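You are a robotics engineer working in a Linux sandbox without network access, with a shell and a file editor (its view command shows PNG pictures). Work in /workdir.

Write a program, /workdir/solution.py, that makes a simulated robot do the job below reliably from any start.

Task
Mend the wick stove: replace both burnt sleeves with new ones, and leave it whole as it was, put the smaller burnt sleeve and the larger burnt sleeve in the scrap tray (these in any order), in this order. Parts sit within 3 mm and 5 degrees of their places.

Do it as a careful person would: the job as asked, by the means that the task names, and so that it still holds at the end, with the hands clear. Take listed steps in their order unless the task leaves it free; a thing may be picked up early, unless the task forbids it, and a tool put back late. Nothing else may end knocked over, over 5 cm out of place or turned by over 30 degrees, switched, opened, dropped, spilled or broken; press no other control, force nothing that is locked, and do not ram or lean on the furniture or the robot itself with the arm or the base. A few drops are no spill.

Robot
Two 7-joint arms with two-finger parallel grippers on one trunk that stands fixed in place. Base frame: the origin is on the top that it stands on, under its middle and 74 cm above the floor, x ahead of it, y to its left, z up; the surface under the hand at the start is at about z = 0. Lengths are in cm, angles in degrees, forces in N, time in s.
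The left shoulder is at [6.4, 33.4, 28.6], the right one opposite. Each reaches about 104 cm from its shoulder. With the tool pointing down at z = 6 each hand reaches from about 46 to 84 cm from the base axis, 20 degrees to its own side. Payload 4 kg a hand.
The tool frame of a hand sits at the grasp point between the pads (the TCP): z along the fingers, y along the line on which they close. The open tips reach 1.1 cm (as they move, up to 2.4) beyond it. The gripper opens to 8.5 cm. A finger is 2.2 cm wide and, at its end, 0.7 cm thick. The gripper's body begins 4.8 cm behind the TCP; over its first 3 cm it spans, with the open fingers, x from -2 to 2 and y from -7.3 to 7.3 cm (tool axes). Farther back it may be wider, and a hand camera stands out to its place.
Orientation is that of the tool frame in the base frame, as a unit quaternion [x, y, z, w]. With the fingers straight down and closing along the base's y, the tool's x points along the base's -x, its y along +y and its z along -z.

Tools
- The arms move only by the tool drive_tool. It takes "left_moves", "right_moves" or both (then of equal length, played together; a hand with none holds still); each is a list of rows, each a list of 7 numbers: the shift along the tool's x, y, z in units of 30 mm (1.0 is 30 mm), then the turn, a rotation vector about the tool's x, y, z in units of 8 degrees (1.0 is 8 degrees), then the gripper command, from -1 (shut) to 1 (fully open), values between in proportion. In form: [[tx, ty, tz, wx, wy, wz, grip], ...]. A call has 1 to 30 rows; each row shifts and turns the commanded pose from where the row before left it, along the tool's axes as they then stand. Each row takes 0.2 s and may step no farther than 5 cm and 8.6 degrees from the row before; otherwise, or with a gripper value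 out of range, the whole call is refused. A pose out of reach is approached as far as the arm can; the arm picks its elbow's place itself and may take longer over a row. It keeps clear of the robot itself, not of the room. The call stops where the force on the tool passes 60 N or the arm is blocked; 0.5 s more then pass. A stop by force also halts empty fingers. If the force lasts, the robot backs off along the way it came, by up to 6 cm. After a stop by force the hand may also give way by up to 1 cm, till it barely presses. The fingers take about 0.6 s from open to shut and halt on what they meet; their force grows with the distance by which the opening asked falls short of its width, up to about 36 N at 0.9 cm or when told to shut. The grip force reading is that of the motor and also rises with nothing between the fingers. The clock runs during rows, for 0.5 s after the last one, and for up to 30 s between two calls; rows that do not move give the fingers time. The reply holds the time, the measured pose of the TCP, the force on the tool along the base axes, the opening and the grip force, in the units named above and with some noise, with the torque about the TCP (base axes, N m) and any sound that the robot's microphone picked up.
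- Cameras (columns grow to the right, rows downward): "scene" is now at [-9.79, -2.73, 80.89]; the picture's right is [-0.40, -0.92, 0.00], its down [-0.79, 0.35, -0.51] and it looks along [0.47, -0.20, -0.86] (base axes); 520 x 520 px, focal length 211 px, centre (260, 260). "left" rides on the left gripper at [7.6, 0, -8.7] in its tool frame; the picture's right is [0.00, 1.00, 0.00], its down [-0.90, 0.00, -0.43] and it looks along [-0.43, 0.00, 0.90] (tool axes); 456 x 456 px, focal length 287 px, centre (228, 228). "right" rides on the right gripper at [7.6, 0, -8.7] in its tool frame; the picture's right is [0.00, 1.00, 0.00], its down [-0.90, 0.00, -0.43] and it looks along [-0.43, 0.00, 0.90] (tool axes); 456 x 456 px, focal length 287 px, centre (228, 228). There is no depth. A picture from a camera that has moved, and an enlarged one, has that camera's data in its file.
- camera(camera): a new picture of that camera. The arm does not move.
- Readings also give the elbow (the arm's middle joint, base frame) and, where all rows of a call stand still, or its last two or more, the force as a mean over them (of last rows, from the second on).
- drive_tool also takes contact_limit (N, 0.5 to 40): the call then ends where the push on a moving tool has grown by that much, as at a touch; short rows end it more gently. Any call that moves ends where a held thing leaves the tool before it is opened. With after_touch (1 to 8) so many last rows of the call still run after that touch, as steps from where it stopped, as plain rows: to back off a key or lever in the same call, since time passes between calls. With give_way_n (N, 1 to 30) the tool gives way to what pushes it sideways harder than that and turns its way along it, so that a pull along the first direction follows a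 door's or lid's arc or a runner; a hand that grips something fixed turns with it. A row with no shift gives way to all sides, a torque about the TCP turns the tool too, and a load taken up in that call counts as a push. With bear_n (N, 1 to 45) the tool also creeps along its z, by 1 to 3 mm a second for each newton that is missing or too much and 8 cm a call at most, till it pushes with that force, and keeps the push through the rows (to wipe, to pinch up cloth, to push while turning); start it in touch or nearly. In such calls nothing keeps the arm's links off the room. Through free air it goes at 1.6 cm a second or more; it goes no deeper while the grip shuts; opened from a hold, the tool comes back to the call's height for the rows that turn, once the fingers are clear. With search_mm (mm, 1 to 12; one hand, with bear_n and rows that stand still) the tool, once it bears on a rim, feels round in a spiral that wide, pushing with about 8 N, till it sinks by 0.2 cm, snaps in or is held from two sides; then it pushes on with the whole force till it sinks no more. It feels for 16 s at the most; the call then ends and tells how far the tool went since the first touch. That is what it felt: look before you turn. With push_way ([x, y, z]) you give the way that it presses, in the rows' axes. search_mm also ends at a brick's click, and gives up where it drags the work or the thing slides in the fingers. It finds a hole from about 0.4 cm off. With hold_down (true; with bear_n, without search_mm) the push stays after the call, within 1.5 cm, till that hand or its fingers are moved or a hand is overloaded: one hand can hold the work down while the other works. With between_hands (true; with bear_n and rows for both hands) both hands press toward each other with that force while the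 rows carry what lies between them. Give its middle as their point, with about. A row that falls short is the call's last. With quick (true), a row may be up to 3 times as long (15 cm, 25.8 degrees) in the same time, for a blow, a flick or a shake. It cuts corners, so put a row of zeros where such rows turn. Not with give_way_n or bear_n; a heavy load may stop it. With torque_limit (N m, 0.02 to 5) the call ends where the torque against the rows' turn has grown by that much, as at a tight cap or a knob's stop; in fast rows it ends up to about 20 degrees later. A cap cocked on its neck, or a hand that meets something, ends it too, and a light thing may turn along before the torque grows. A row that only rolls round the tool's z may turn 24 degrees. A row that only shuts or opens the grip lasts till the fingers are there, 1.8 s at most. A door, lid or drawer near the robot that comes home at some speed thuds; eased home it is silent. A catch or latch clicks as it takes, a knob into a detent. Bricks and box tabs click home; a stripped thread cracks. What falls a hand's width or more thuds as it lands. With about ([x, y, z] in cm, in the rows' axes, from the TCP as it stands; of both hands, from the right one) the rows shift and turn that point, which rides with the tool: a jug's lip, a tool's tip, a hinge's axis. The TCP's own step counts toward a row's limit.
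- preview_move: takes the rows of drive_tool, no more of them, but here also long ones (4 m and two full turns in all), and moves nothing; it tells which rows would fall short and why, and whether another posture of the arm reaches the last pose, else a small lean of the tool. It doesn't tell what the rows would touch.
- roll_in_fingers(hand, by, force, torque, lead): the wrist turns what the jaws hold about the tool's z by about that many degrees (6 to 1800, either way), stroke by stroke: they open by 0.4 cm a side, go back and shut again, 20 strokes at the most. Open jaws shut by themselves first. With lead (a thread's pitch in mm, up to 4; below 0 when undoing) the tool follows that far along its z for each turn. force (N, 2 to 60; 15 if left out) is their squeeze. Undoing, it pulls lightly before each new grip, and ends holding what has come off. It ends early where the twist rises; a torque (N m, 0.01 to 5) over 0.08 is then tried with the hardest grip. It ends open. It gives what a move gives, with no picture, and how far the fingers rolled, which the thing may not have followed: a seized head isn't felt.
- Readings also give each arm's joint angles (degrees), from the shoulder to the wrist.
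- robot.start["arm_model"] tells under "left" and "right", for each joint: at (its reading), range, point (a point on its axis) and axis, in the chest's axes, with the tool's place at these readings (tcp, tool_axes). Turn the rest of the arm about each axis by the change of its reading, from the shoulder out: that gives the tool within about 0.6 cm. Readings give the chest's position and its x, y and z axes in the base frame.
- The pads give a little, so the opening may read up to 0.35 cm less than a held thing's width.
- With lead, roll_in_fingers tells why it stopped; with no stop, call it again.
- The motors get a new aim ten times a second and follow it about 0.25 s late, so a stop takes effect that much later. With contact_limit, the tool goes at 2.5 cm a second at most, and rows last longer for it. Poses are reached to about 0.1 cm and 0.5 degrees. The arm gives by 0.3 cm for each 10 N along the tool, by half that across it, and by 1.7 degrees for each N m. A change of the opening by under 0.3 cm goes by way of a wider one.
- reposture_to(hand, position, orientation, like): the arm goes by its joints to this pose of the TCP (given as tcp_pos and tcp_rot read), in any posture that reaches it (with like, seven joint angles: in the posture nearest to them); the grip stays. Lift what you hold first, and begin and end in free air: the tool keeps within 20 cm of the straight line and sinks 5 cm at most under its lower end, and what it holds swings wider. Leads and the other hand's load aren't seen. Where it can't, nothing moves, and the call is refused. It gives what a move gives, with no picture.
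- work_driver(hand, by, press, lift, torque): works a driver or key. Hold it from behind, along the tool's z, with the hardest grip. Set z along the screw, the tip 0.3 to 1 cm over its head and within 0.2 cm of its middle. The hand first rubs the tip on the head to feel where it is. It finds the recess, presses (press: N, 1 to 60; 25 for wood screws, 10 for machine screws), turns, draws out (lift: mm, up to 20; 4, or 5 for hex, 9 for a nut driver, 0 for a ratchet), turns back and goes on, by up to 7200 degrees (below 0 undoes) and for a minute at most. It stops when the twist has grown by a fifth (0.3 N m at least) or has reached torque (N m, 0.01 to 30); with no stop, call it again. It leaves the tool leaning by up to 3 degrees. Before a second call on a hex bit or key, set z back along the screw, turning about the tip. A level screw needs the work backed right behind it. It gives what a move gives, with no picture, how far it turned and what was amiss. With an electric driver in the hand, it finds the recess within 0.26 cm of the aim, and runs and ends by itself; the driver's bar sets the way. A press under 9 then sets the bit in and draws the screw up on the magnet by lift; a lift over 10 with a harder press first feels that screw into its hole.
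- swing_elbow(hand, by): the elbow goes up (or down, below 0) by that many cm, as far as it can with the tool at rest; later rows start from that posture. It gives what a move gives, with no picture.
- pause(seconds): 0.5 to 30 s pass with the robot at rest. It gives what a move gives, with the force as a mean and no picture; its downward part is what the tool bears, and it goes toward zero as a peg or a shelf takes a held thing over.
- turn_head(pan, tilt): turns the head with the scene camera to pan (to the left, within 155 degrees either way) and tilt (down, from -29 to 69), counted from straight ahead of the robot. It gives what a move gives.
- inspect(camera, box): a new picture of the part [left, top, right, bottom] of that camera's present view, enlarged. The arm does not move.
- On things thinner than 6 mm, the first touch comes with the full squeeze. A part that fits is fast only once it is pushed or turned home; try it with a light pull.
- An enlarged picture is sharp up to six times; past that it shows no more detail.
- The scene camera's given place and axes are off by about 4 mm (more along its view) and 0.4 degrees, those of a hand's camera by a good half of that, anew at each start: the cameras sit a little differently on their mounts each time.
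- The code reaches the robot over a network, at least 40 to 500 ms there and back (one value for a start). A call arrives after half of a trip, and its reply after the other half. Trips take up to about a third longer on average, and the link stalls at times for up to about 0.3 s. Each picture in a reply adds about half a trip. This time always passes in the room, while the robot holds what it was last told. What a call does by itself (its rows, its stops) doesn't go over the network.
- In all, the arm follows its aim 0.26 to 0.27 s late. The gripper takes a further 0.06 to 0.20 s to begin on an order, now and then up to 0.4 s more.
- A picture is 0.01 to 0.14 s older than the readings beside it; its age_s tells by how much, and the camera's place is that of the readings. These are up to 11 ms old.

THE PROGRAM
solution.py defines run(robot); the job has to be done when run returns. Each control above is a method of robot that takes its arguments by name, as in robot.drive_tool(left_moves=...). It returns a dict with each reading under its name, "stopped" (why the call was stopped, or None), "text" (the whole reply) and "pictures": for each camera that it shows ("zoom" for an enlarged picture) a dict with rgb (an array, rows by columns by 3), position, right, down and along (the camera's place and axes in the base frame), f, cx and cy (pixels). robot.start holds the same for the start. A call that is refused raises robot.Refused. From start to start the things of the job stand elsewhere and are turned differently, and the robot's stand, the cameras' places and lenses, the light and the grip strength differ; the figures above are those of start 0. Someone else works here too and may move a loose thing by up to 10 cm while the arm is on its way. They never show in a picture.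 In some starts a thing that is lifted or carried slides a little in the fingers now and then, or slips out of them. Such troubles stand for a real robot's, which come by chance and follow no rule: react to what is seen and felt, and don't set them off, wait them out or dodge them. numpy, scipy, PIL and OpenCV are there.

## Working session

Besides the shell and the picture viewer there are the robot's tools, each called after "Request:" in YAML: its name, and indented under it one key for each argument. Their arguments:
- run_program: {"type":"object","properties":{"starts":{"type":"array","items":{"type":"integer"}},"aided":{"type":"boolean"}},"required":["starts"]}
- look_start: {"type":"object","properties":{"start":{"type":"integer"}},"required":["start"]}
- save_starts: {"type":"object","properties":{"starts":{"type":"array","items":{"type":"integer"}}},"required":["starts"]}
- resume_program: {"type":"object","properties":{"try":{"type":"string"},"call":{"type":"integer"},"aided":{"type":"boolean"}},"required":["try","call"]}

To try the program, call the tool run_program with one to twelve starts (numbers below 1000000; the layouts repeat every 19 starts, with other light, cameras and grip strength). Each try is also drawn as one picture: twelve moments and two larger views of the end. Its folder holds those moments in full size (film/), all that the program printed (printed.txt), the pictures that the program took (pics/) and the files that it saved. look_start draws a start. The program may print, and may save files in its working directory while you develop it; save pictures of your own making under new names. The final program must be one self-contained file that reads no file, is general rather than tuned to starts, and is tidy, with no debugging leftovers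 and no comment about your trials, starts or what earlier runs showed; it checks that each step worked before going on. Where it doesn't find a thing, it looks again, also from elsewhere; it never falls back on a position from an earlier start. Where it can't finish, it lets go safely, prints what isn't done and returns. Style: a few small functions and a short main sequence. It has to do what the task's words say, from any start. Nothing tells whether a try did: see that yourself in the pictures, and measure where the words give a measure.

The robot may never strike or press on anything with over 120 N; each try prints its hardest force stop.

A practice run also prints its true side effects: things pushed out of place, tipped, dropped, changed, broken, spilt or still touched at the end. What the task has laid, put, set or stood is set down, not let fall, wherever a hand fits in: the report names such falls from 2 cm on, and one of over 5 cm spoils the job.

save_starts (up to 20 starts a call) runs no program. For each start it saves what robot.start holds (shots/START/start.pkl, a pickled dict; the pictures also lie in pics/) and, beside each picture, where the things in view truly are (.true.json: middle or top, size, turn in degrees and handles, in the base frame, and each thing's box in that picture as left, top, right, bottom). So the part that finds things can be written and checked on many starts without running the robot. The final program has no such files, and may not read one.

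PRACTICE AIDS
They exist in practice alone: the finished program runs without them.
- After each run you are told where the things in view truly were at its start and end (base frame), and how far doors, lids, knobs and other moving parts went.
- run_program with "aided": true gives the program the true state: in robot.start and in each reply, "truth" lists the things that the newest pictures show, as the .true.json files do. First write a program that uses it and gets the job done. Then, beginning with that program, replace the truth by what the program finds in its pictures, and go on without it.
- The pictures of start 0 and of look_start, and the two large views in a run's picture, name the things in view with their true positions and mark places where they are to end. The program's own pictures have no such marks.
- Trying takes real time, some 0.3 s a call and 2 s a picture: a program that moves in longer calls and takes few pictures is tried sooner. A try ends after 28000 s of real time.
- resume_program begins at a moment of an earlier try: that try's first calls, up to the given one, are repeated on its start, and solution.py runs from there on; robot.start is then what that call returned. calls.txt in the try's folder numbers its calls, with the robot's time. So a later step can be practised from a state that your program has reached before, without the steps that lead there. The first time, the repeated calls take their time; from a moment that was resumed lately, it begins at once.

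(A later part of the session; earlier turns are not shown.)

```bash
cd /workdir && sed -n 1,420p solution.py
```

```text
"""Mend the wick stove: take it apart, fit the new sleeves, rebuild it, scrap the burnt ones.

Things are found by matching their outlines to the edges in the pictures.
Lengths are in cm, angles in degrees; a pose is a 4 x 4 matrix in the base frame.
"""
from contextlib import suppress
from copy import copy
from dataclasses import dataclass, replace
from itertools import dropwhile, groupby, product
from operator import itemgetter

import cv2
import numpy as np
from numpy.linalg import inv, norm
from scipy import ndimage
from scipy.spatial.distance import cdist
from scipy.spatial.transform import Rotation

UP = np.array([0.0, 0.0, 1.0])
FLIP = np.diag([1.0, -1.0, -1.0, 1.0])   # upside down; for the tool: fingers down, camera on the side of +x
score_of = itemgetter(0)


class Mishap(Exception):
    """A step did not work."""


# ---------------------------------------------------------------- poses

def pose(x=0.0, y=0.0, z=0.0, yaw=0.0, pitch=0.0, roll=0.0):
    out = np.eye(4)
    out[:3, :3] = Rotation.from_euler("ZYX", [yaw, pitch, roll], degrees=True).as_matrix()
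    out[:3, 3] = x, y, z
    return out


def moved(frame, by):
    out = frame.copy()
    out[:3, 3] += by
    return out


def turned(frame, step=15):
    return [frame @ pose(yaw=turn) for turn in np.arange(0, 360, step)]


def stood(frame, height):
    """The pose set upright at some height."""
    return pose(*frame[:2, 3], height, heading(frame[:, 0]))


def carry(frame, points):
    """Points given in a frame (or in each of a stack of frames), in the base frame."""
    return np.asarray(points) @ np.swapaxes(frame[..., :3, :3], -1, -2) + frame[..., None, :3, 3]


def heading(vector):
    return np.degrees(np.arctan2(vector[1], vector[0]))


def wrap(angle, period=360.0):
    return (angle + period / 2) % period - period / 2


def tilt(frame):
    return np.degrees(np.arccos(np.clip(frame[2, 2], -1, 1)))


def apart(first, second):
    return norm((first - second)[:3, 3])


def spokes(angles):
    angles = np.radians(angles)
    return np.stack([np.cos(angles), np.sin(angles), 0 * angles], -1)


# ---------------------------------------------------------------- shapes

SHARP, CONTOUR, INNER = range(3)   # kinds of edges


def edges(point, tangent, face_a, face_b, kind=SHARP):
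    """Edge samples: place, direction, the normals of both faces, and kind."""
    return np.stack(np.broadcast_arrays(point, tangent, face_a, face_b, kind), -2).reshape(-1, 5, 3)


def rim(radius, z, up=1, out=1, at=0.0, kind=SHARP):
    """A round edge between a flat face (up or down) and a wall (facing out or in)."""
    angles = np.linspace(0, 360, int(12 + 12 * radius), endpoint=False)
    return edges(at + radius * spokes(angles) + z * UP, spokes(angles + 90), up * UP, out * spokes(angles), kind)


def bulk(radius, z, at=0.0):
    """A ring that takes up room but shows no edge."""
    return rim(radius, z, 0, 0, at)


def flank(radius, low, high, at=0.0, spacing=0.45):
    angles = np.arange(0.0, 360, 10)[:, None]
    points = at + radius * spokes(angles) + np.arange(low + 0.2, high, spacing)[:, None] * UP
    return edges(points, UP, spokes(angles - 5), spokes(angles + 5), CONTOUR)


def ridges(angle, start, end, half_width, z, up=1, out=1):
    """The two long edges of a level bar."""
    along, across = spokes(angle), np.array([[1], [-1]]) * spokes(angle + 90)
    points = np.arange(start, end, 0.5)[:, None, None] * along + half_width * across + z * UP
    return edges(points, along, up * UP, out * across)


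def grips(width, out, up, back, leans=(0, 6, -6, 12, -12, 20, -20)):
    """Ways to hold a thing: what the fingers close on, and the TCP's pose, leaned about a spot and drawn back."""
    return [(width, pose(out, 0, up, pitch=lean) @ pose(z=back) @ FLIP) for lean in leans]


@dataclass(eq=False)
class Shape:
    """A kind of thing; its origin is the middle of its foot."""
    edges: np.ndarray
    radius: float
    height: float
    grips: list                # ways to take it as it stands
    rescues: list = ()         # ways to take it after a fall
    falls: tuple = ()          # tilts near which it may then lie
    overturned: float = 180.0  # tilt at which it rests upside down
    period: float = 0.0        # turn after which it looks the same, 0 if round
    brim: float = 0.0          # height of the widest part, if the two faces differ
    seat: float = 0.0          # height of its foot in the whole stove
    slack: float = 0.0         # extra height at which it is carried, as it can slide far down the fingers
    least: float = 0.45        # agreement with a picture from which on it counts as seen

    @property
    def sure(self):
        """The agreement from which on no better match is looked for."""
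        return 1.45 * self.least

    def lowest(self, place):
        return carry(place, self.edges[:, 0])[:, 2].min()

    def grounded(self, place, floor=0.0):
        return moved(place, (floor - self.lowest(place)) * UP)

    def turned_like(self, place, other):
        """Of the poses that look the same as place, the one that is turned most like another."""
        return min(turned(place, self.period or 1), key=lambda option: norm(option - other))

    def flipped(self, place):
        """The pose upside down, with the widest part where it was."""
        return place @ pose(z=2 * (self.brim or self.height / 2)) @ FLIP


def sleeve(radius, height):
    lines, bore, leans = [flank(radius, 0, height)], radius - 0.12, (20, 0, -20, -35, -50, -62, -72, -80)
    for z, up in ((height, 1), (0, -1)):
        lines += [rim(radius, z, up), rim(bore, z, up, 0), rim(bore, z, -up * 2 * bore / height, -1, kind=INNER)]
    rescues = grips(2 * radius, 0, height - 2, 1, leans)
    for up in (3.4, height - 0.8):
        rescues += grips(2 * radius, 0, up, 1.3, leans[4:])
    return Shape(np.vstack(lines), radius, height, grips(2 * radius, 0, height - 2, 0), rescues,
                 falls=(2, 20, 45, 70, 90), seat=8.5, slack=2.2)


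def pan_support():
    lines = []
    for z, up in ((0.8, 1), (0.0, -1)):
        lines += [rim(6.9, z, up), rim(6.0, z, up, out=-1)] + [rim(1.05, z, up, at=post) for post in POSTS]
    lines += [rim(0.48, 0.8, out=0, at=post) for post in POSTS]
    for angle in (0, 120, 240):
        lines += [ridges(angle, 2.2, 6.6, 0.4, 1.95), ridges(angle, 2.2, 5.8, 0.4, 0.85, up=-1)]
    return Shape(np.vstack(lines), 8.9, 2.0, grips(0.8, 3.1, 1.4, 1.3),
                 grips(0.8, 3.1, 1.4, 1.6, range(-60, 31, 10)) + grips(0.8, 3.6, 1.4, 2.9, (-120, -130, -140)),
                 falls=(2, 14, 28, 42, 58), period=120, brim=0.4, seat=19.6, least=0.36)


def flame_spreader():
    lines = [rim(2.9, 0.9), rim(2.9, 0.75, up=-1), rim(1.7, 0.35, -1, 0), bulk(1.7, 0),
             rim(0.6, 2.7, out=0), flank(0.7, 1.4, 2.6)]
    return Shape(np.vstack(lines), 2.9, 2.7, grips(1.4, 0, 2.7, 1.3),
                 grips(1.4, 0, 2.9, 1.4, range(-75, 31, 15)) + grips(5.8, 0, 0.8, 1, range(-140, -69, 10)),
                 falls=(2, 20, 38, 54, 68, 83), overturned=144, brim=0.82, seat=16.2)


def stove_body():
    lines = [rim(9.1, 2.6), rim(3.72, 9.05), rim(3.27, 9.05, out=-1), bulk(8.2, 3.7), bulk(6.5, 4.6), bulk(5, 5.2),
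             bulk(1, 1, FILLER_CAP), bulk(1.2, 1.2, WICK_KNOB)]
    for post in POSTS:
        lines += [flank(0.6, 5, 19.6, at=post, spacing=0.9), rim(0.6, 19.6, at=post), bulk(0.3, 20.8, post)]
    return Shape(np.vstack(lines), 9.6, 21.6, grips(0, 0, 22, 0, [0]), period=120, least=0.25)


def scrap_tray():
    lines = [ridges(0, -8, 8.1, 6.5, 2.6), ridges(90, -5, 5.1, 9.5, 2.6)]
    return Shape(np.vstack(lines), 11.0, 2.6, grips(0, 0, 11, 0, [0]), period=180, least=0.55)


POSTS = 7.8 * spokes(np.array([60.0, 180.0, 300.0]))
FILLER_CAP, WICK_KNOB = 6.8 * spokes(-68) + 4.8 * UP, 9 * spokes(-120) + 6.5 * UP
SLEEVES = SMALL, LARGE = sleeve(2.0, 8.4), sleeve(3.0, 6.8)
SMALL_RIM = replace(SMALL, edges=np.vstack([rim(2.0, 8.4), rim(1.88, 8.4)]))
SUPPORT, SPREADER, BODY, TRAY = pan_support(), flame_spreader(), stove_body(), scrap_tray()


# ---------------------------------------------------------------- pictures

# The least and the greatest tint of each colour.
COLOURS = {"steel": ((-0.3, -0.3), (0.12, 0.3)), "rust": ((0.035, -0.1), (2.0, 0.8)),
           "brass": ((0.05, 0.45), (0.5, 3.5)), "red": ((0.35, -0.2), (2.0, 0.5)), "iron": ((-9, -9), (9, 9))}


class View:
    """A picture with its camera's pose, its edges, and the part that the robot does not hide."""

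    def __init__(self, picture, solids, mount=np.eye(4)):
        given = np.eye(4)
        given[:3] = np.column_stack([picture[key] for key in ("right", "down", "along", "position")])
        self.frame = given @ mount
        self.f, self.centre = picture["f"], np.array([picture["cx"], picture["cy"]]) - 0.5
        self.rgb = picture["rgb"].astype(np.float32)
        # Red over green and green over blue, as logarithms, without the colour cast.
        self.tints = -np.diff(np.log(cv2.GaussianBlur(self.rgb, (0, 0), 1.2) + 6))
        greys = self.tints[(abs(self.tints).max(2) < 0.25) & (self.rgb[..., 1] > 80)]
        self.tints -= np.median(greys, 0) if len(greys) else 0
        tone = cv2.GaussianBlur(np.sqrt(self.rgb + 8), (0, 0), 0.9)
        gx, gy = cv2.Scharr(tone, -1, 1, 0) / 32, cv2.Scharr(tone, -1, 0, 1) / 32
        # Edge direction (as a doubled angle) and edge energy.
        self.tensor = np.dstack([(gx * gx - gy * gy).sum(2), (2 * gx * gy).sum(2), (gx * gx + gy * gy).sum(2)])
        self.grain = 6 * np.median(self.tensor[..., 2]) + 0.004
        self.slant = self.tensor[..., :2] / (self.tensor[..., 2:] + self.grain)
        self.favour, self.inset = np.zeros(self.rgb.shape[:2], np.float32), 0
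        self.open = np.zeros(self.rgb.shape[:2], np.uint8)
        self.open[2:-2, 2:-2] = 1
        for solid in solids:
            self.open[self.cover(solid)] = 0

    def perforated(self):
        """How densely small holes lie round each pixel (0 to 1); they tell a new sleeve from the grey table."""
        tone = cv2.GaussianBlur(np.sqrt(self.rgb.mean(2) + 8), (0, 0), 0.8)
        xx, yy, xy = (cv2.Sobel(tone, -1, *order) for order in ((2, 0), (0, 2), (1, 1)))
        pits, bends = xx + yy - np.hypot(xx - yy, 2 * xy), abs(xx + yy)
        holes = pits >= np.maximum(cv2.dilate(np.maximum(pits, 0.4 * bends), None), 3.5 * np.median(bends))
        return cv2.GaussianBlur(np.float32(100) * (holes & looks(self.tints, "steel")), (0, 0), 5).clip(max=1)

    def wiry(self):
        """How near each pixel is to something thin, dark and grey (0 to 1)."""
        tone = cv2.GaussianBlur(np.log(self.rgb.max(2) + 15), (0, 0), 1)
        dark = (cv2.morphologyEx(tone, cv2.MORPH_BLACKHAT, np.ones((21, 21))) > 0.3) & (abs(self.tints).max(2) < 0.25)
        return np.float32(1 - distance_to(dark) / 6).clip(0)

    def favouring(self, colour):
        """The view, with a bonus inside the outline for the surface of those things that have no colour to go by."""
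        view = copy(self)
        if colour == "steel":
            view.favour, view.inset = 0.3 * self.perforated() - 0.12, 0.3
        if colour == "iron":
            view.favour = 0.6 * self.wiry() - 0.45
        return view

    def project(self, points):
        local = (points - self.frame[:3, 3]) @ self.frame[:3, :3]
        return local[..., :2] / np.maximum(local[..., 2:], 0.5) * self.f + self.centre

    def level(self, pixels, height):
        """The points at a height that some pixels show."""
        rays = np.c_[(pixels - self.centre) / self.f, np.ones(len(pixels))] @ self.frame[:3, :3].T
        return self.frame[:3, 3] + rays * (height - self.frame[2, 3]) / np.minimum(rays[:, 2:], -0.01)

    def cover(self, points):
        """The pixels inside the hull of some points."""
        mask = np.zeros_like(self.open)
        points = points[(points - self.frame[:3, 3]) @ self.frame[:3, 2] > 0.5]
        if len(points):
            cv2.fillConvexPoly(mask, cv2.convexHull(np.rint(self.project(points)).astype(np.int32)), 1)
        return mask > 0

    def outline(self, shape, place):
        """The shape's edge samples that face the camera or show through a tube, as two ends of short strokes."""
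        point, tangent, face_a, face_b, kind = shape.edges.transpose(1, 0, 2)
        sight = (inv(place) @ self.frame)[:3, 3] - point
        a, b = (sight * face_a).sum(1), (sight * face_b).sum(1)
        through = a.clip(0) * b > (sight[:, :2] ** 2).sum(1)
        shown = np.choose(kind[:, 0].astype(int), [np.maximum(a, b) > 0, a * b < 0, through])
        shown &= norm(np.cross(sight, tangent), axis=1) > 0.17 * norm(sight, axis=1)
        return point[shown], (point + 0.02 * tangent)[shown]

    def strokes(self, outline, places):
        """Pixels and unit normals of an outline."""
        start, end = (self.project(carry(places, points)) for points in outline)
        way = (end - start) / (norm(end - start, axis=-1, keepdims=True) + 1e-9)
        return start, way[..., ::-1] * [1, -1]

    def agreement(self, shape, places, samples=1000):
        """How well the picture's edges follow the shape (0 to 1), for each of some similar poses."""
        outline = np.array(self.outline(shape, places[len(places) // 2]))
        chosen = np.linspace(0, outline.shape[1] - 1, min(samples, outline.shape[1])).astype(int)
        pixels, normals = self.strokes(outline[:, chosen], places)
        seen = sample(self.open, pixels, cv2.INTER_NEAREST)
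        along = np.maximum((sample(self.slant, pixels) * doubled(normals)).sum(-1), 0)
        bonus = sample(self.favour, pixels + self.inset * (pixels.mean(-2, keepdims=True) - pixels))
        return ((along ** 2 + bonus) * seen).sum(-1) / np.maximum(seen.sum(-1), 0.6 * seen.shape[-1])

    def breadth(self, shape, place):
        """Less than 1 for a flat thing seen edge on, which would match any line."""
        thin, wide = np.linalg.eigvalsh(np.cov(self.project(carry(place, shape.edges[::5, 0])).T))
        return min(8 * thin / wide, 1)

    def nearest_edges(self, outline, place, reach):
        """For each outline sample: the edge found within reach pixels, its normal and its weight."""
        pixels, normals = self.strokes(outline, place)
        steps = np.arange(-reach, reach + 0.1, 0.2)
        probes = pixels[:, None] + steps[:, None] * normals[:, None]
        tensor = sample(self.tensor, probes, cv2.INTER_CUBIC)
        power = np.maximum((tensor[..., :2] * doubled(normals)[:, None]).sum(-1), 0)
        peaks = (power == ndimage.maximum_filter1d(power, 9, mode="nearest")) & (power > 0.6 * tensor[..., 2])
        peaks[:, [0, -1]] = False
        power = power * peaks * sample(self.open, probes, cv2.INTER_NEAREST)
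        trust = power / (power + 2 * self.grain)
        best = np.arange(len(pixels)), np.argmax(trust * power ** 0.12 * np.exp(-(steps / reach) ** 2), 1)
        return probes[best], normals, trust[best]

    def tint(self, shape, place):
        """The tint of the warmer part of what lies inside the outline."""
        inside = self.cover(carry(place, self.outline(shape, place)[0])) & (self.open > 0)
        return np.percentile(self.tints[inside], 75, axis=0) if inside.any() else np.full(2, np.nan)


def looks(tints, colour):
    low, high = COLOURS[colour]
    return ((low < tints) & (tints < high)).all(-1)


def sample(image, pixels, method=cv2.INTER_LINEAR):
    return cv2.remap(image, np.clip(pixels, -9, 9999).astype(np.float32), None, method)


def doubled(normals):
    x, y = normals[..., 0], normals[..., 1]
    return np.stack([x * x - y * y, 2 * x * y], -1)


def fit(views, shape, model, spread):
    """The numbers x that lay the shape on each view's edges; model(x) gives its pose for each view."""
    spread = np.asarray(spread, float)
    x = np.zeros(len(spread))
    for reach in (7, 5, 3.5, 2.5, 2):
        outlines = [view.outline(shape, place) for view, place in zip(views, model(x * spread))]
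        found = [view.nearest_edges(outline, place, reach)
                 for view, outline, place in zip(views, outlines, model(x * spread))]
        targets, normals, trust = (np.concatenate(column) for column in zip(*found))

        def misses(y):
            pixels = [view.project(carry(place, outline[0]))
                      for view, outline, place in zip(views, outlines, model(y * spread))]
            return ((np.vstack(pixels) - targets) * normals).sum(1)

        miss, step = misses(x), 0 * x
        slope = np.column_stack([(misses(x + 1e-3 * unit) - miss) / 1e-3 for unit in np.eye(len(x))])
        for _ in range(6):
            weighted = slope.T * trust / (1 + ((miss + slope @ step) / (0.3 * reach)) ** 2)
            step = -np.linalg.solve(weighted @ slope + np.eye(len(x)), weighted @ miss + x)
        x = x + step
    return x * spread


def refine(views, shape, place, loose=False):
    """The agreement in the two best of some views, and the pose fitted to them: along the table, or every way."""
    middle = pose(*carry(place, [shape.height / 2 * UP])[0])
    spread = [1, 1, 0.5, 5, 4, 4] if loose else [1, 1, 0, 5 * bool(shape.period)]

    def model(x):
        return [middle @ pose(*x) @ inv(middle) @ place] * len(views)

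    fitted = model(fit(views, shape, model, spread))[0]
    return np.mean(sorted(view.agreement(shape, fitted[None])[0] for view in views)[-2:]), fitted


def scan(view, shape, colour, guesses, region):
    """In each tile of the picture, the likeliest shift of each guessed pose about a region of the table."""
    corners = np.array(list(product(np.arange(0, len(view.rgb), 30.0), repeat=2)))
    pixels = corners[:, None] + list(product(np.arange(0, 30, 2.5), repeat=2))
    coloured = cv2.dilate(cv2.erode(view.open * looks(view.tints, colour), None), np.ones((21, 21)))
    coloured = ndimage.binary_fill_holes(coloured).astype(np.uint8)
    for guess in guesses:
        middle = carry(guess, [shape.height / 2 * UP])[0]
        spots = view.level(pixels.reshape(-1, 2), middle[2]).reshape(len(corners), -1, 3)
        for shifts, wanted in zip(spots - middle, within(region, spots) & (sample(coloured, pixels) > 0)):
            if wanted.any():
                places = np.repeat(guess[None], wanted.sum(), 0)
                places[:, :3, 3] += shifts[wanted]
                scores = view.agreement(shape, places, samples=40 + 400 // len(guesses))
                yield scores.max() * view.breadth(shape, places[0]), places[scores.argmax()]


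# ---------------------------------------------------------------- the table

CORNER = np.array([-60, -110])
CELLS = np.dstack([*(np.indices((170, 220)) + CORNER[:, None, None]), np.zeros((170, 220))])
STEPS = [step for step in product(range(-2, 3), repeat=2) if np.gcd(*step) < 2]


def distance_to(mask):
    return ndimage.distance_transform_edt(~mask)


def distance_from(point):
    return norm(CELLS[..., :2] - point[:2], axis=-1)


def within(region, points):
    return sample(region.astype(np.uint8), points[..., 1::-1] - CORNER[::-1], cv2.INTER_NEAREST) > 0


def footprint(points):
    mask = np.zeros(CELLS.shape[:2], np.uint8)
    cv2.fillConvexPoly(mask, cv2.convexHull(np.rint(points[:, 1::-1] - CORNER[::-1]).astype(np.int32)), 1)
    return mask > 0


def way_costs(point, toll):
    """For each cell, the least sum of tolls on a way to a point."""
```

```bash
cd /workdir && sed -n 420,940p solution.py
```

```text
    """For each cell, the least sum of tolls on a way to a point."""
    cost = np.where(distance_from(point) < 0.8, 0, 1e6)
    for _ in range(90):
        cost = np.min([np.roll(cost, step, (0, 1)) + norm(step) * toll for step in STEPS], 0)
    return cost


def route(start, end, toll):
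    """Points along the cheapest way between two points."""
    cost, cells = way_costs(end, toll), [np.rint(start[:2] - CORNER).astype(int)]
    while 0 < cost[tuple(cells[-1])] < 1e6:
        cells.append(min(cells[-1] + STEPS, key=lambda cell: (cost[tuple(cell)] - cost[tuple(cells[-1])])
                         / max(norm(cell - cells[-1]), 1)))
    points = np.array([start[:2], *(cells + CORNER)[1:-1], end[:2]])
    for _ in range(4):
        points[1:-1] = (points[:-2] + 2 * points[1:-1] + points[2:]) / 4
    return points


def bare_table(view, likely):
    """The cells that a view shows as bare table: even, and one in colour with the likely cells."""
    pixels = view.project(CELLS)
    tone = np.log(cv2.GaussianBlur(view.rgb, (0, 0), 1.2) + 15)
    rough = cv2.morphologyEx(tone, cv2.MORPH_GRADIENT, np.ones((3, 3))).max(2) > 0.075
    blots, _ = ndimage.label(rough)
    rough &= np.bincount(blots.ravel())[blots] > 40
    even = sample(cv2.erode(view.open * ~rough, np.ones((3, 3))), pixels, cv2.INTER_NEAREST) > 0
    tint = sample(cv2.GaussianBlur(-np.diff(tone), (0, 0), 1.5), pixels)
    grey = even & (abs(tint).max(2) < 0.25)
    if (grey & likely).sum() < 30:
        return np.zeros_like(even)
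    bare = grey & (norm(tint - np.median(tint[grey & likely], 0), axis=2) < 0.07)
    pieces, count = ndimage.label(distance_to(~bare) > 1.5)
    support = np.bincount(pieces[likely], minlength=count + 1)
    return bare & ndimage.binary_dilation((pieces > 0) & (support[pieces] >= 15), iterations=2)


# ---------------------------------------------------------------- the robot

WRIST = np.array([0, 0, -31.0, 1])
UPPER_ARM, FOREARM, FULL_OPEN = 42.1, 31.4, 8.5
LINE_OF_SIGHT = (4.5, 0, -1.5, 1.5)      # a ball between the hand's camera and what it grips
BRACKET = np.array(list(product(np.linspace(0, 7.6, 9), np.linspace(-2.3, 2.3, 5), [11.0])))
MAST = np.vstack([bulk(2, 11 + 60 * share, at=-16 * share * spokes(0))[::4, 0] for share in np.linspace(0, 1, 20)])
TRUNK = np.vstack([bulk(5.2, 11)[:, 0], BRACKET, MAST])


def tool_pose(reading, side):
    out = pose(*reading[side + "_tcp_pos"])
    out[:3, :3] = Rotation.from_quat(reading[side + "_tcp_rot"]).as_matrix()
    return out


def upright(tool):
    return pose(*tool[:3, 3], heading(tool[:, 1]) + 90) @ FLIP


def finger_reach(gap):
    """How far the finger tips stand out beyond the TCP."""
    return np.sqrt(5.7 ** 2 - (gap / 2 - 0.6) ** 2) - 3.3


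def gripper_solids(gap):
    """Corner points of the fingers, their links and the palm, in the tool frame."""
    tip, pad = finger_reach(gap), gap / 2
    profiles = [(1.15, [(pad, tip), (pad + 0.9, tip), (pad + 1.6, tip - 2.5), (pad + 1.6, tip - 5), (pad, tip - 5)]),
                (1.7, [(pad + 0.3, tip - 4.4), (pad + 2.0, tip - 4.4), (7.2, -7.5), (0.8, -7.5)]),
                (3.0, [(0, -6.0), (3.5, -6.0), (3.5, -7), (0, -7)])]
    return [np.array([(x, side * y, z) for x in (-half, half) for y, z in corners])
            for half, corners in profiles for side in (1, -1)]


def hand_balls(gap):
    """Balls (x, y, z, radius in the tool frame) that fill the fingers, cameras and wrist."""
    paired = [(0, gap / 2 + 0.3, finger_reach(gap) - 1.1, 1.1), (0, gap / 2 + 0.9, -2.5, 1.4),
              (0, 5.3, -6.8, 2.1), (5.5, 3, -16, 2.5)]
    single = [(7.6, 0, -10, 2.5), (0, 0, -11, 4), (-2.9, 0, -10, 2.5), (0, 0, -17, 4.7), (0, 0, -24, 5), (0, 0, -31, 6)]
    return np.array(single + [(x, side * y, z, r) for x, y, z, r in paired for side in (1, -1)])


def rows_between(start, end, step, opening):
    """Rows for drive_tool along a straight line."""
    change = inv(start) @ end
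    turn = Rotation.from_matrix(change[:3, :3]).as_rotvec(degrees=True)
    count = int(max(norm(change[:3, 3]) / step, norm(turn) / 8)) + 1
    shifts = Rotation.from_rotvec(-np.outer(range(count), turn) / count, degrees=True).apply(change[:3, 3])
    return [[*map(float, np.r_[shift / 3, turn / 8] / count), 2 * opening / FULL_OPEN - 1] for shift in shifts]


class Hand:
    """One arm with its gripper and camera."""

    def __init__(self, robot, side):
        self.robot, self.side, self.reading = robot, side, robot.start
        models = robot.start["arm_model"]
        self.shoulders = {name: np.add(models[name]["point"][1], robot.start["chest position"])
                          for name in ("left", "right")}
        self.shoulder, self.other_shoulder = self.shoulders[side], self.shoulders["right" if side == "left" else "left"]
        self.roll_sign = -np.sign(np.dot(models[side]["axis"][6], self.pose[:3, 2]))
        self.opening, self.mount, self.aim = FULL_OPEN, np.eye(4), self.pose

    @property
    def pose(self):
        return tool_pose(self.reading, self.side)

    @property
    def gap(self):
        return self.reading[self.side + "_finger_gap"]

    @property
    def joints(self):
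        return self.reading[self.side + "_joint angles"]

    def drive(self, rows, **limits):
        """Play rows; False if they were cut short."""
        for first in range(0, len(rows), 30):
            self.reading = self.robot.drive_tool(**{self.side + "_moves": rows[first:first + 30]}, **limits)
            if self.reading["stopped"] or "out of reach" in self.reading["text"]:
                self.aim = self.pose
                return False
        return True

    def move(self, *goals, step=3.2, **limits):
        """Go through some poses, making up for half of what the last move missed."""
        path, self.aim = [(self.pose + self.aim) / 2, *goals, goals[-1]], goals[-1]
        return self.drive([row for leg in zip(path, path[1:]) for row in rows_between(*leg, step, self.opening)],
                          **limits)

    def feel(self, goal):
        """Go slowly, and stop at a touch that is felt twice."""
        return any(self.move(goal, step=0.5, contact_limit=3.5) for _ in range(2))

    def settle(self, goal):
        """Take out what is left of a move's error."""
        for _ in range(3):
            if norm((self.pose - goal)[:3] @ [0, 0, 4, 1]) < 0.12 or not self.move(goal, step=1.0):
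                break

    def grip(self, opening):
        self.opening = float(opening)
        self.drive(rows_between(self.aim, self.aim, 1, self.opening) * 2)

    def rise(self):
        self.move(self.leaned(moved(self.pose, max(36 - self.pose[2, 3], 0) * UP)), contact_limit=15)

    def retire(self):
        """Go up and to an easy pose in front of the shoulder."""
        self.rise()
        self.move(pose(self.shoulder[0] + 38, self.shoulder[1], 40) @ FLIP, contact_limit=15)

    def raise_elbow(self):
        if abs(np.sin(np.radians(self.joints[1:3])).prod()) > 0.22:
            self.reading = self.robot.swing_elbow(hand=self.side, by=20)
            self.aim = self.pose

    def untwist(self):
        """Unwind the upper arm or the forearm if it has turned round, and the hand is empty."""
        for get_clear in (self.rise, self.retire):
            if max(abs(self.joints[2]), abs(self.joints[4])) > 100 and self.opening and tilt(self.pose @ FLIP) < 30:
                get_clear()
                base, roll = (float(self.roll_sign * angle(self.pose)) for angle in (self.bearing, self.roll))
                elbow, wrist = self.joints[3], abs(self.joints[5])
                with suppress(self.robot.Refused):
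                    self.reading = self.robot.reposture_to(
                        hand=self.side, like=[base, 180 - elbow - wrist, 0, elbow, 0, wrist, roll],
                        position=self.reading[self.side + "_tcp_pos"], orientation=self.reading[self.side + "_tcp_rot"])
                self.aim = self.pose

    def stow(self):
        """Raise the hand out of the other arm's way."""
        plane = pose(*self.shoulder, self.bearing(self.pose))
        turn = heading(self.pose[:, 0]) - self.bearing(self.pose)
        self.move(*(plane @ pose(29, 0, 53, pitch=-pitch) @ pose(*WRIST[:3], turn) @ FLIP for pitch in (0, 55, 110)),
                  contact_limit=15)

    def bearing(self, place):
        return heading(place[:3, 3] - self.shoulder)

    def roll(self, tool):
        """About where the last joint stands in an upright pose."""
        return wrap(heading(tool[:, 1]) + 90 - self.bearing(tool))

    def turn_to(self, goal):
        """The turn about the vertical that leads to goal within the range of the last joint."""
        joint = self.roll_sign * self.joints[6]
        joint += wrap(self.roll(self.pose) - joint)
        return self.roll(goal) - joint + wrap(self.bearing(goal) - self.bearing(self.pose))

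    def strain(self, tool):
        """How awkward a pose is with the elbow up: the wrist turned or bent far, or near the other arm."""
        reach, spare = (tool @ WRIST)[:3] - (self.shoulder, self.other_shoulder)
        corner = (reach @ reach + FOREARM ** 2 - UPPER_ARM ** 2) / (2 * norm(reach) * FOREARM)
        dip = np.degrees(np.arccos(np.clip(corner, -1, 1)) - np.arcsin(reach[2] / norm(reach)))
        wrist = inv(pose(yaw=heading(reach), pitch=dip - 90)) @ tool @ FLIP
        twist, bend, roll = abs(Rotation.from_matrix(wrist[:3, :3]).as_euler("ZYZ", degrees=True))
        roll = max(roll if twist < 135 else 180 - roll, abs(self.roll(tool)))
        return (0.002 * roll + 0.01 * max(roll - 115, 0) ** 2 + max(bend - 108, 0) + 2 * max(21 - norm(spare[:2]), 0)
                + tilt(tool @ FLIP) * np.interp(twist, (0, 90, 115, 155, 172), (0, 0.15, 0.4, 0.4, 0.03)))

    def overreach(self, goal):
        """By how much the wrist would be too far from the shoulder (or, below 0, too near)."""
        span = norm((goal @ WRIST)[:3] - self.shoulder)
        return span - np.clip(span, 25.3, 71.0)

    def leaned(self, goal):
        """The pose, leaned about the TCP just enough to be in reach."""
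        pivot = pose(*goal[:3, 3], self.bearing(goal))
        for _ in range(20):
            goal = pivot @ pose(pitch=-1.5 * np.sign(self.overreach(goal))) @ inv(pivot) @ goal
        return goal

    def arm_solids(self, camera):
        """Rough hulls of the robot's own parts, as far as they can hide things from that camera."""
        yield BRACKET
        ball = np.array([way / norm(way) for way in product((-1.0, 0.0, 1.0), repeat=3) if any(way)])
        for side, shoulder in self.shoulders.items():
            tool = tool_pose(self.reading, side)
            joints = [(*shoulder[:2], 2, 5.5), (*shoulder, 9), (*self.reading[side + "_elbow"], 9)]
            if side == camera:
                yield from (carry(tool, solid) for solid in gripper_solids(self.gap))
            else:
                joints += [(*(tool @ WRIST)[:3], 7), (*carry(tool, [-4 * UP])[0], 8.5)]
            for link in zip(joints, joints[1:]):
                yield np.vstack([spot[:3] + spot[3] * ball for spot in np.linspace(*link, 8)])

    def picture(self, camera=None):
        camera = camera or self.side
        return self.robot.camera(camera=camera)["pictures"][camera], list(self.arm_solids(camera))

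    def look(self):
        return View(*self.picture(), self.mount)

    def overview(self):
        return View(*self.picture("scene"))


# ---------------------------------------------------------------- what stands where

TALL = 28.0        # height allowed for whatever is neither bare table nor a known thing
TRAY_FLOOR = 0.4
RUN_UP = 5.5       # the last part of the way to a grip, which is gone slowly


@dataclass(eq=False)
class Thing:
    name: str
    shape: Shape
    colour: str
    place: np.ndarray = None   # where it was last seen or put
    set_down: bool = False     # whether the hand has put it there
    spin: float = 0.0          # how far its x axis, which follows the grip, has gone round it
    width: float = 0.0         # what the fingers are to close on
    views: tuple = ()          # the last views of it, once it has fallen
    tried: tuple = ()          # tool poses in which the hand did not get it

    @property
    def points(self):
        return carry(self.place, self.shape.edges[::3, 0])

    @property
    def middle(self):
        return carry(self.place, [self.shape.height / 2 * UP])[0]

    @property
    def opening(self):
        return self.width + 2

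    @property
    def level(self):
        return bool(tilt(self.place) < 0.01)

    @property
    def parked(self):
        """Whether it stands upright on the table or in the tray."""
        return self.level and self.place[2, 3] < 1


class Bench:
    """The table, the things on it, and the hand that works there."""

    def __init__(self):
        self.stove, self.tray = Thing("stove", BODY, "iron"), Thing("scrap tray", TRAY, "red")
        self.support, self.spreader = Thing("pan support", SUPPORT, "iron"), Thing("flame spreader", SPREADER, "brass")
        self.new_large, self.burnt_large, self.new_small, self.burnt_small = (
            Thing(f"{size} {state} sleeve", shape, colour) for size, shape in (("larger", LARGE), ("smaller", SMALL))
            for state, colour in (("new", "steel"), ("burnt", "rust")))
        self.parts = [self.support, self.spreader, self.new_large, self.burnt_large, self.new_small, self.burnt_small]
        self.table = np.zeros(CELLS.shape[:2], bool)   # cells known to be table top
        self.clutter = self.table.copy()               # of these, where a stray thing may be
        self.core = self.table.copy()                  # and which lie between the robot and the things of the job
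        self.hand, self.held, self.hold = None, None, None

    def standing(self, *but):
        return [thing for thing in (self.stove, self.tray, *self.parts)
                if thing.place is not None and thing not in (*but, self.held)]

    def seat(self, thing):
        return moved(self.stove.place, thing.shape.seat * UP)

    def in_stove(self, thing, play=1.5):
        return thing in self.parts and thing.level and apart(thing.place, self.seat(thing)) < play

    def stack(self):
        """The parts in the stove, from the top down."""
        return list(filter(self.in_stove, self.standing()))

    def in_tray(self, thing):
        return (thing.parked and self.tray.place is not None
                and all(abs((inv(self.tray.place) @ thing.place)[:2, 3]) + thing.shape.radius < (9.5, 6.5)))

    def relocate(self, thing, place):
        """Note a thing's new place; what stands in it goes along."""
        holds = {self.stove: self.in_stove, self.tray: self.in_tray}.get(thing)
        if holds and thing.place is not None:
            for part in list(filter(holds, self.standing())):
                part.place = place @ inv(thing.place) @ part.place
        thing.place = thing.shape.grounded(place, max(thing.shape.lowest(place), 0))
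        if thing in self.parts and thing.parked:
            thing.place = moved(place, (TRAY_FLOOR * self.in_tray(thing) - place[2, 3]) * UP)

    def note(self, view):
        """Add the bare table that a view shows to the map; round a thing that is gone, only that counts as clear."""
        bare = bare_table(view, self.table | (distance_from(self.stove.middle) < 18) | (distance_from(0 * UP) < 14))
        for thing in self.standing():
            if thing.parked and within(bare, thing.points[None]).mean() > 0.3:
                self.doubt(thing.middle, thing.shape.radius + 11)
        self.table |= bare
        self.clutter &= ~bare
        return view

    def doubt(self, point, radius):
        self.clutter |= self.table & (distance_from(point) < radius)

    def look(self):
        return self.note(self.hand.look())

    def taken(self, *but):
        return np.any([footprint(TRUNK)] + [footprint(thing.points) for thing in self.standing(*but)], 0)

    def unexplained(self, cells):
        return ndimage.binary_opening(cells & (distance_to(self.taken()) > 2), np.ones((4, 4)))

    def room(self):
        """How far the bare table reaches round each cell."""
        return distance_to(~self.table | self.taken() | self.unexplained(self.clutter))

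    def headroom(self):
        """How far each cell is from anything tall."""
        return distance_to(self.unexplained(~self.table) | footprint(carry(self.stove.place, POSTS)))

    def toll(self, radius):
        """What it costs to carry a thing over each cell: least where it can go low over open table."""
        poles = [thing.middle for thing in self.standing() if thing.shape in SLEEVES and thing.parked]
        pole = np.min([distance_from(point) for point in (*poles, *carry(self.stove.place, POSTS))], 0)
        return (1 + (radius + 4 - self.room()).clip(0, 8) + 3 * (10 - pole).clip(0)
                + (11 - distance_to(self.unexplained(~self.table))).clip(0) + (21 - distance_from(0 * UP)).clip(0)
                + sum((27 - distance_from(shoulder)).clip(0) for shoulder in self.hand.shoulders.values()))

    def obstacles(self, *but):
        """The tops of upright columns that stand for everything in the way."""
        unknown = self.unexplained(~self.table) & (distance_to(self.table) < 12)
        return np.vstack([TRUNK, CELLS[unknown][::2] + TALL * UP,
                          CELLS[self.unexplained(self.clutter)] + SMALL.height * UP,
                          *(thing.points for thing in self.standing(*but))])


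# ---------------------------------------------------------------- moving about

def leeway(width, tool, columns):
    """How far the parts of the hand stay from some columns and from the table as it comes up to grip."""
    balls = np.vstack([hand_balls(width + 2), LINE_OF_SIGHT])
    balls = np.vstack([balls, balls - (0, 0, RUN_UP, 0), hand_balls(width)])
    middles = carry(tool, balls[:, :3])
    gaps = np.hypot(cdist(middles[:, :2], columns[:, :2]), (middles[:, 2:] - columns[:, 2]).clip(0))
    return (np.minimum(gaps.min(1), middles[:, 2]) - balls[:, 3]).clip(max=2.5)


def easiest(bench, thing, places, ways):
    """Of some places of a thing and ways to grip it, the pair that is in reach, has room, and leans least."""
    hand, columns = bench.hand, bench.obstacles(thing)

    def effort(option):
        place, (width, grip) = option
        tool = place @ grip
        gaps, lean = leeway(width, tool, columns), tilt(tool @ FLIP)
        stretch = max(abs(hand.overreach(tool)), abs(hand.overreach(moved(tool, RUN_UP * UP))))
        way = 0.003 * abs(hand.turn_to(tool)) + 0.02 * apart(tool, hand.pose)
        slant = 0.13 * lean + 0.001 * lean ** 2 + 0.002 * tilt(grip @ FLIP) ** 2 + 0.4 * tilt(place) * bool(bench.held)
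        failures = sum(norm((tool - other) @ WRIST) < 5 for other in thing.tried)
        room = gaps.min() + 3 * gaps.mean() + 15 * min(gaps.min(), 0)
        return 5 * stretch + hand.strain(tool) + way + slant + 25 * failures - room

    place, (thing.width, grip) = min(product(places, ways), key=effort)
    if leeway(thing.width, place @ grip, columns).min() < -2:
        raise Mishap(f"there is no room for the hand with the {thing.name}")
    return place @ grip


def clear_height(bench, tool, columns):
    """The lowest height of the TCP at which the hand and its load pass over everything."""
    balls = hand_balls(max(bench.hand.gap, bench.hand.opening))
    middles, radii = carry(tool, balls[:, :3]), balls[:, 3]
    if bench.held:
        load = replace(bench.held, place=tool @ bench.hold).points - bench.held.shape.slack * UP
        middles, radii = np.vstack([middles, load]), np.pad(radii, (0, len(load)))
    near = cdist(middles[:, :2], columns[:, :2]) < radii[:, None] + 1.6
    return tool[2, 3] + ((near * columns[:, 2].clip(max=TALL)).max(1) + 2.5 + radii - middles[:, 2]).max()


def overhead(bench, tool, rise):
    """The pose set upright and raised by so much, or till it is clear of everything."""
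    tool = upright(tool)
    return moved(tool, max(rise, clear_height(bench, tool, bench.obstacles()) - tool[2, 3]) * UP)


def level_path(bench, start, goal):
    """Tool poses along the best way between two poses, as seen from above."""
    turn = bench.hand.turn_to(goal)
    rest = Rotation.from_matrix((inv(pose(yaw=turn) @ start) @ goal)[:3, :3])
    pivot, radius = (bench.hold[:, 3], bench.held.shape.radius) if bench.held else (pose()[:, 3], -4)
    points = route(start @ pivot, goal @ pivot, bench.toll(radius))
    gone = np.r_[0, np.cumsum(norm(np.diff(points, axis=0), axis=1) + 1e-6)]
    for share in np.linspace(0, 1, int(max(gone[-1] / 2.5, abs(turn) / 7.5, rest.magnitude() / 0.1)) + 2):
        tool = pose(yaw=turn * share) @ start
        tool[:3, :3] = tool[:3, :3] @ (rest ** share).as_matrix()
        tool[:2, 3] += [np.interp(share * gone[-1], gone, axis) for axis in points.T] - (tool @ pivot)[:2]
        yield tool


def glide(bench, goal):
    hand, columns = bench.hand, bench.obstacles()
    path = list(level_path(bench, hand.pose, goal))
    needs = [hand.pose[2, 3], *(clear_height(bench, tool, columns) for tool in path), goal[2, 3]]
    heights = np.minimum(np.maximum.accumulate(needs), np.maximum.accumulate(needs[::-1])[::-1])
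    heights = ndimage.maximum_filter1d(heights, 3)[1:-1]
    path = [moved(tool, (height - tool[2, 3]) * UP) for tool, height in zip(path, heights)]
    for _, leg in groupby(map(hand.leaned, path + [goal]), key=lambda tool: tilt(tool @ FLIP) // 27):
        arrived = hand.move(*leg, step=2.6)
        if hand.reading["stopped"]:
            raise Mishap("the arm was stopped on its way")
        if not arrived and apart(hand.pose, goal) > 4:
            hand.retire()
            raise Mishap("the arm does not reach")
        hand.raise_elbow()


def travel(bench, goal):
    """Take the hand to a pose, over whatever stands on the way; a steep lean is taken up or given up on the spot."""
    hand = bench.hand
    hand.untwist()
    for tool in (hand.pose, goal):
        if tilt(tool @ FLIP) > 30:
            glide(bench, overhead(bench, tool, 5))
    glide(bench, goal)


# ---------------------------------------------------------------- finding things

def distinct(hits, count):
    """The best few of some agreements and poses that are not alike."""
    kept = []
    for hit in sorted(hits, key=score_of, reverse=True):
        if len(kept) < count and all(norm((hit[1] - place)[:3, 2:] * (5, 1)) > 1.5 for _, place in kept):
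            kept.append(hit)
    return kept


def sightings(view, thing, guesses, region):
    """Agreements and poses of what looks like the thing, shifted from some guesses into a region; the best first."""
    shape, found = thing.shape, []
    for _, place in distinct(scan(view, shape, thing.colour, guesses, region), 5 + len(guesses) // 3):
        for face in (place, shape.flipped(place)) if shape.brim and len(guesses) > 1 else (place,):
            options = [face @ pose(yaw=wrap(turn, shape.period)) for turn in np.arange(0, shape.period, 2.0)]
            face = max(options, key=lambda option: view.agreement(shape, option[None]), default=face)
            found.append(refine([view], shape, face, loose=tilt(face) > 0.01))
    return distinct((hit for hit in found if hit[0] > shape.least and looks(view.tint(shape, hit[1]), thing.colour)), 6)


def stances(shape, place):
    """The poses from which to look for a shape that stood at place."""
    if shape.brim and abs(shape.lowest(place)) < 0.5 and tilt(place) < 5:
        return [place, shape.grounded(shape.flipped(place))]
    return [place @ pose(yaw=turn) for turn in {TRAY: range(-90, 90, 9), BODY: range(-60, 60, 6)}.get(shape, [0])]


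def tumbles(shape, floor):
    """The poses from which to look for a shape that has fallen to some height."""
    return [shape.grounded(pose(yaw=turn, pitch=fall), floor) for fall in shape.falls
            for turn in np.arange(0, 360, 15 / max(np.sin(np.radians(fall)), 0.04))]


def spot(bench, thing, view):
    """Place a thing anew if a view shows it nearby; how far off it was (without end if it does not show)."""
    shape, before = thing.shape, thing.place
    if shape is SMALL and bench.in_stove(thing) and any(part.shape is LARGE for part in bench.stack()):
        shape = SMALL_RIM
    views = (view, *thing.views)[:1 if thing.level else 4]
    place = refine(views, shape, before, loose=not thing.level)[1]
    score = view.agreement(shape, place[None])[0]
    found = [(score + 0.1, place)] if score > shape.least else []
    if score < shape.sure:
        region = distance_from(thing.middle) < (2 if bench.in_stove(thing) else 13)
        if thing.parked:
            region &= bench.table & ~(bench.taken(thing, bench.tray) & (thing in bench.parts))
        found += sightings(view, replace(thing, shape=shape), stances(shape, before), region)
    if not found:
        return np.inf
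    best = max(found, key=score_of)[1]
    thing.views = views if best is place else (view,)
    bench.relocate(thing, best)
    return apart(thing.place, before)


def levelled(shape, place):
    """The pose set upright at the height of the table or of the seat, if it is close to that."""
    if shape in SLEEVES and tilt(place) > 90:
        place = shape.flipped(place)
    for floor in (0, shape.seat):
        if tilt(place) < 5 and -1.6 < place[2, 3] - floor < 0.8:
            return stood(place, floor)
    return place
```

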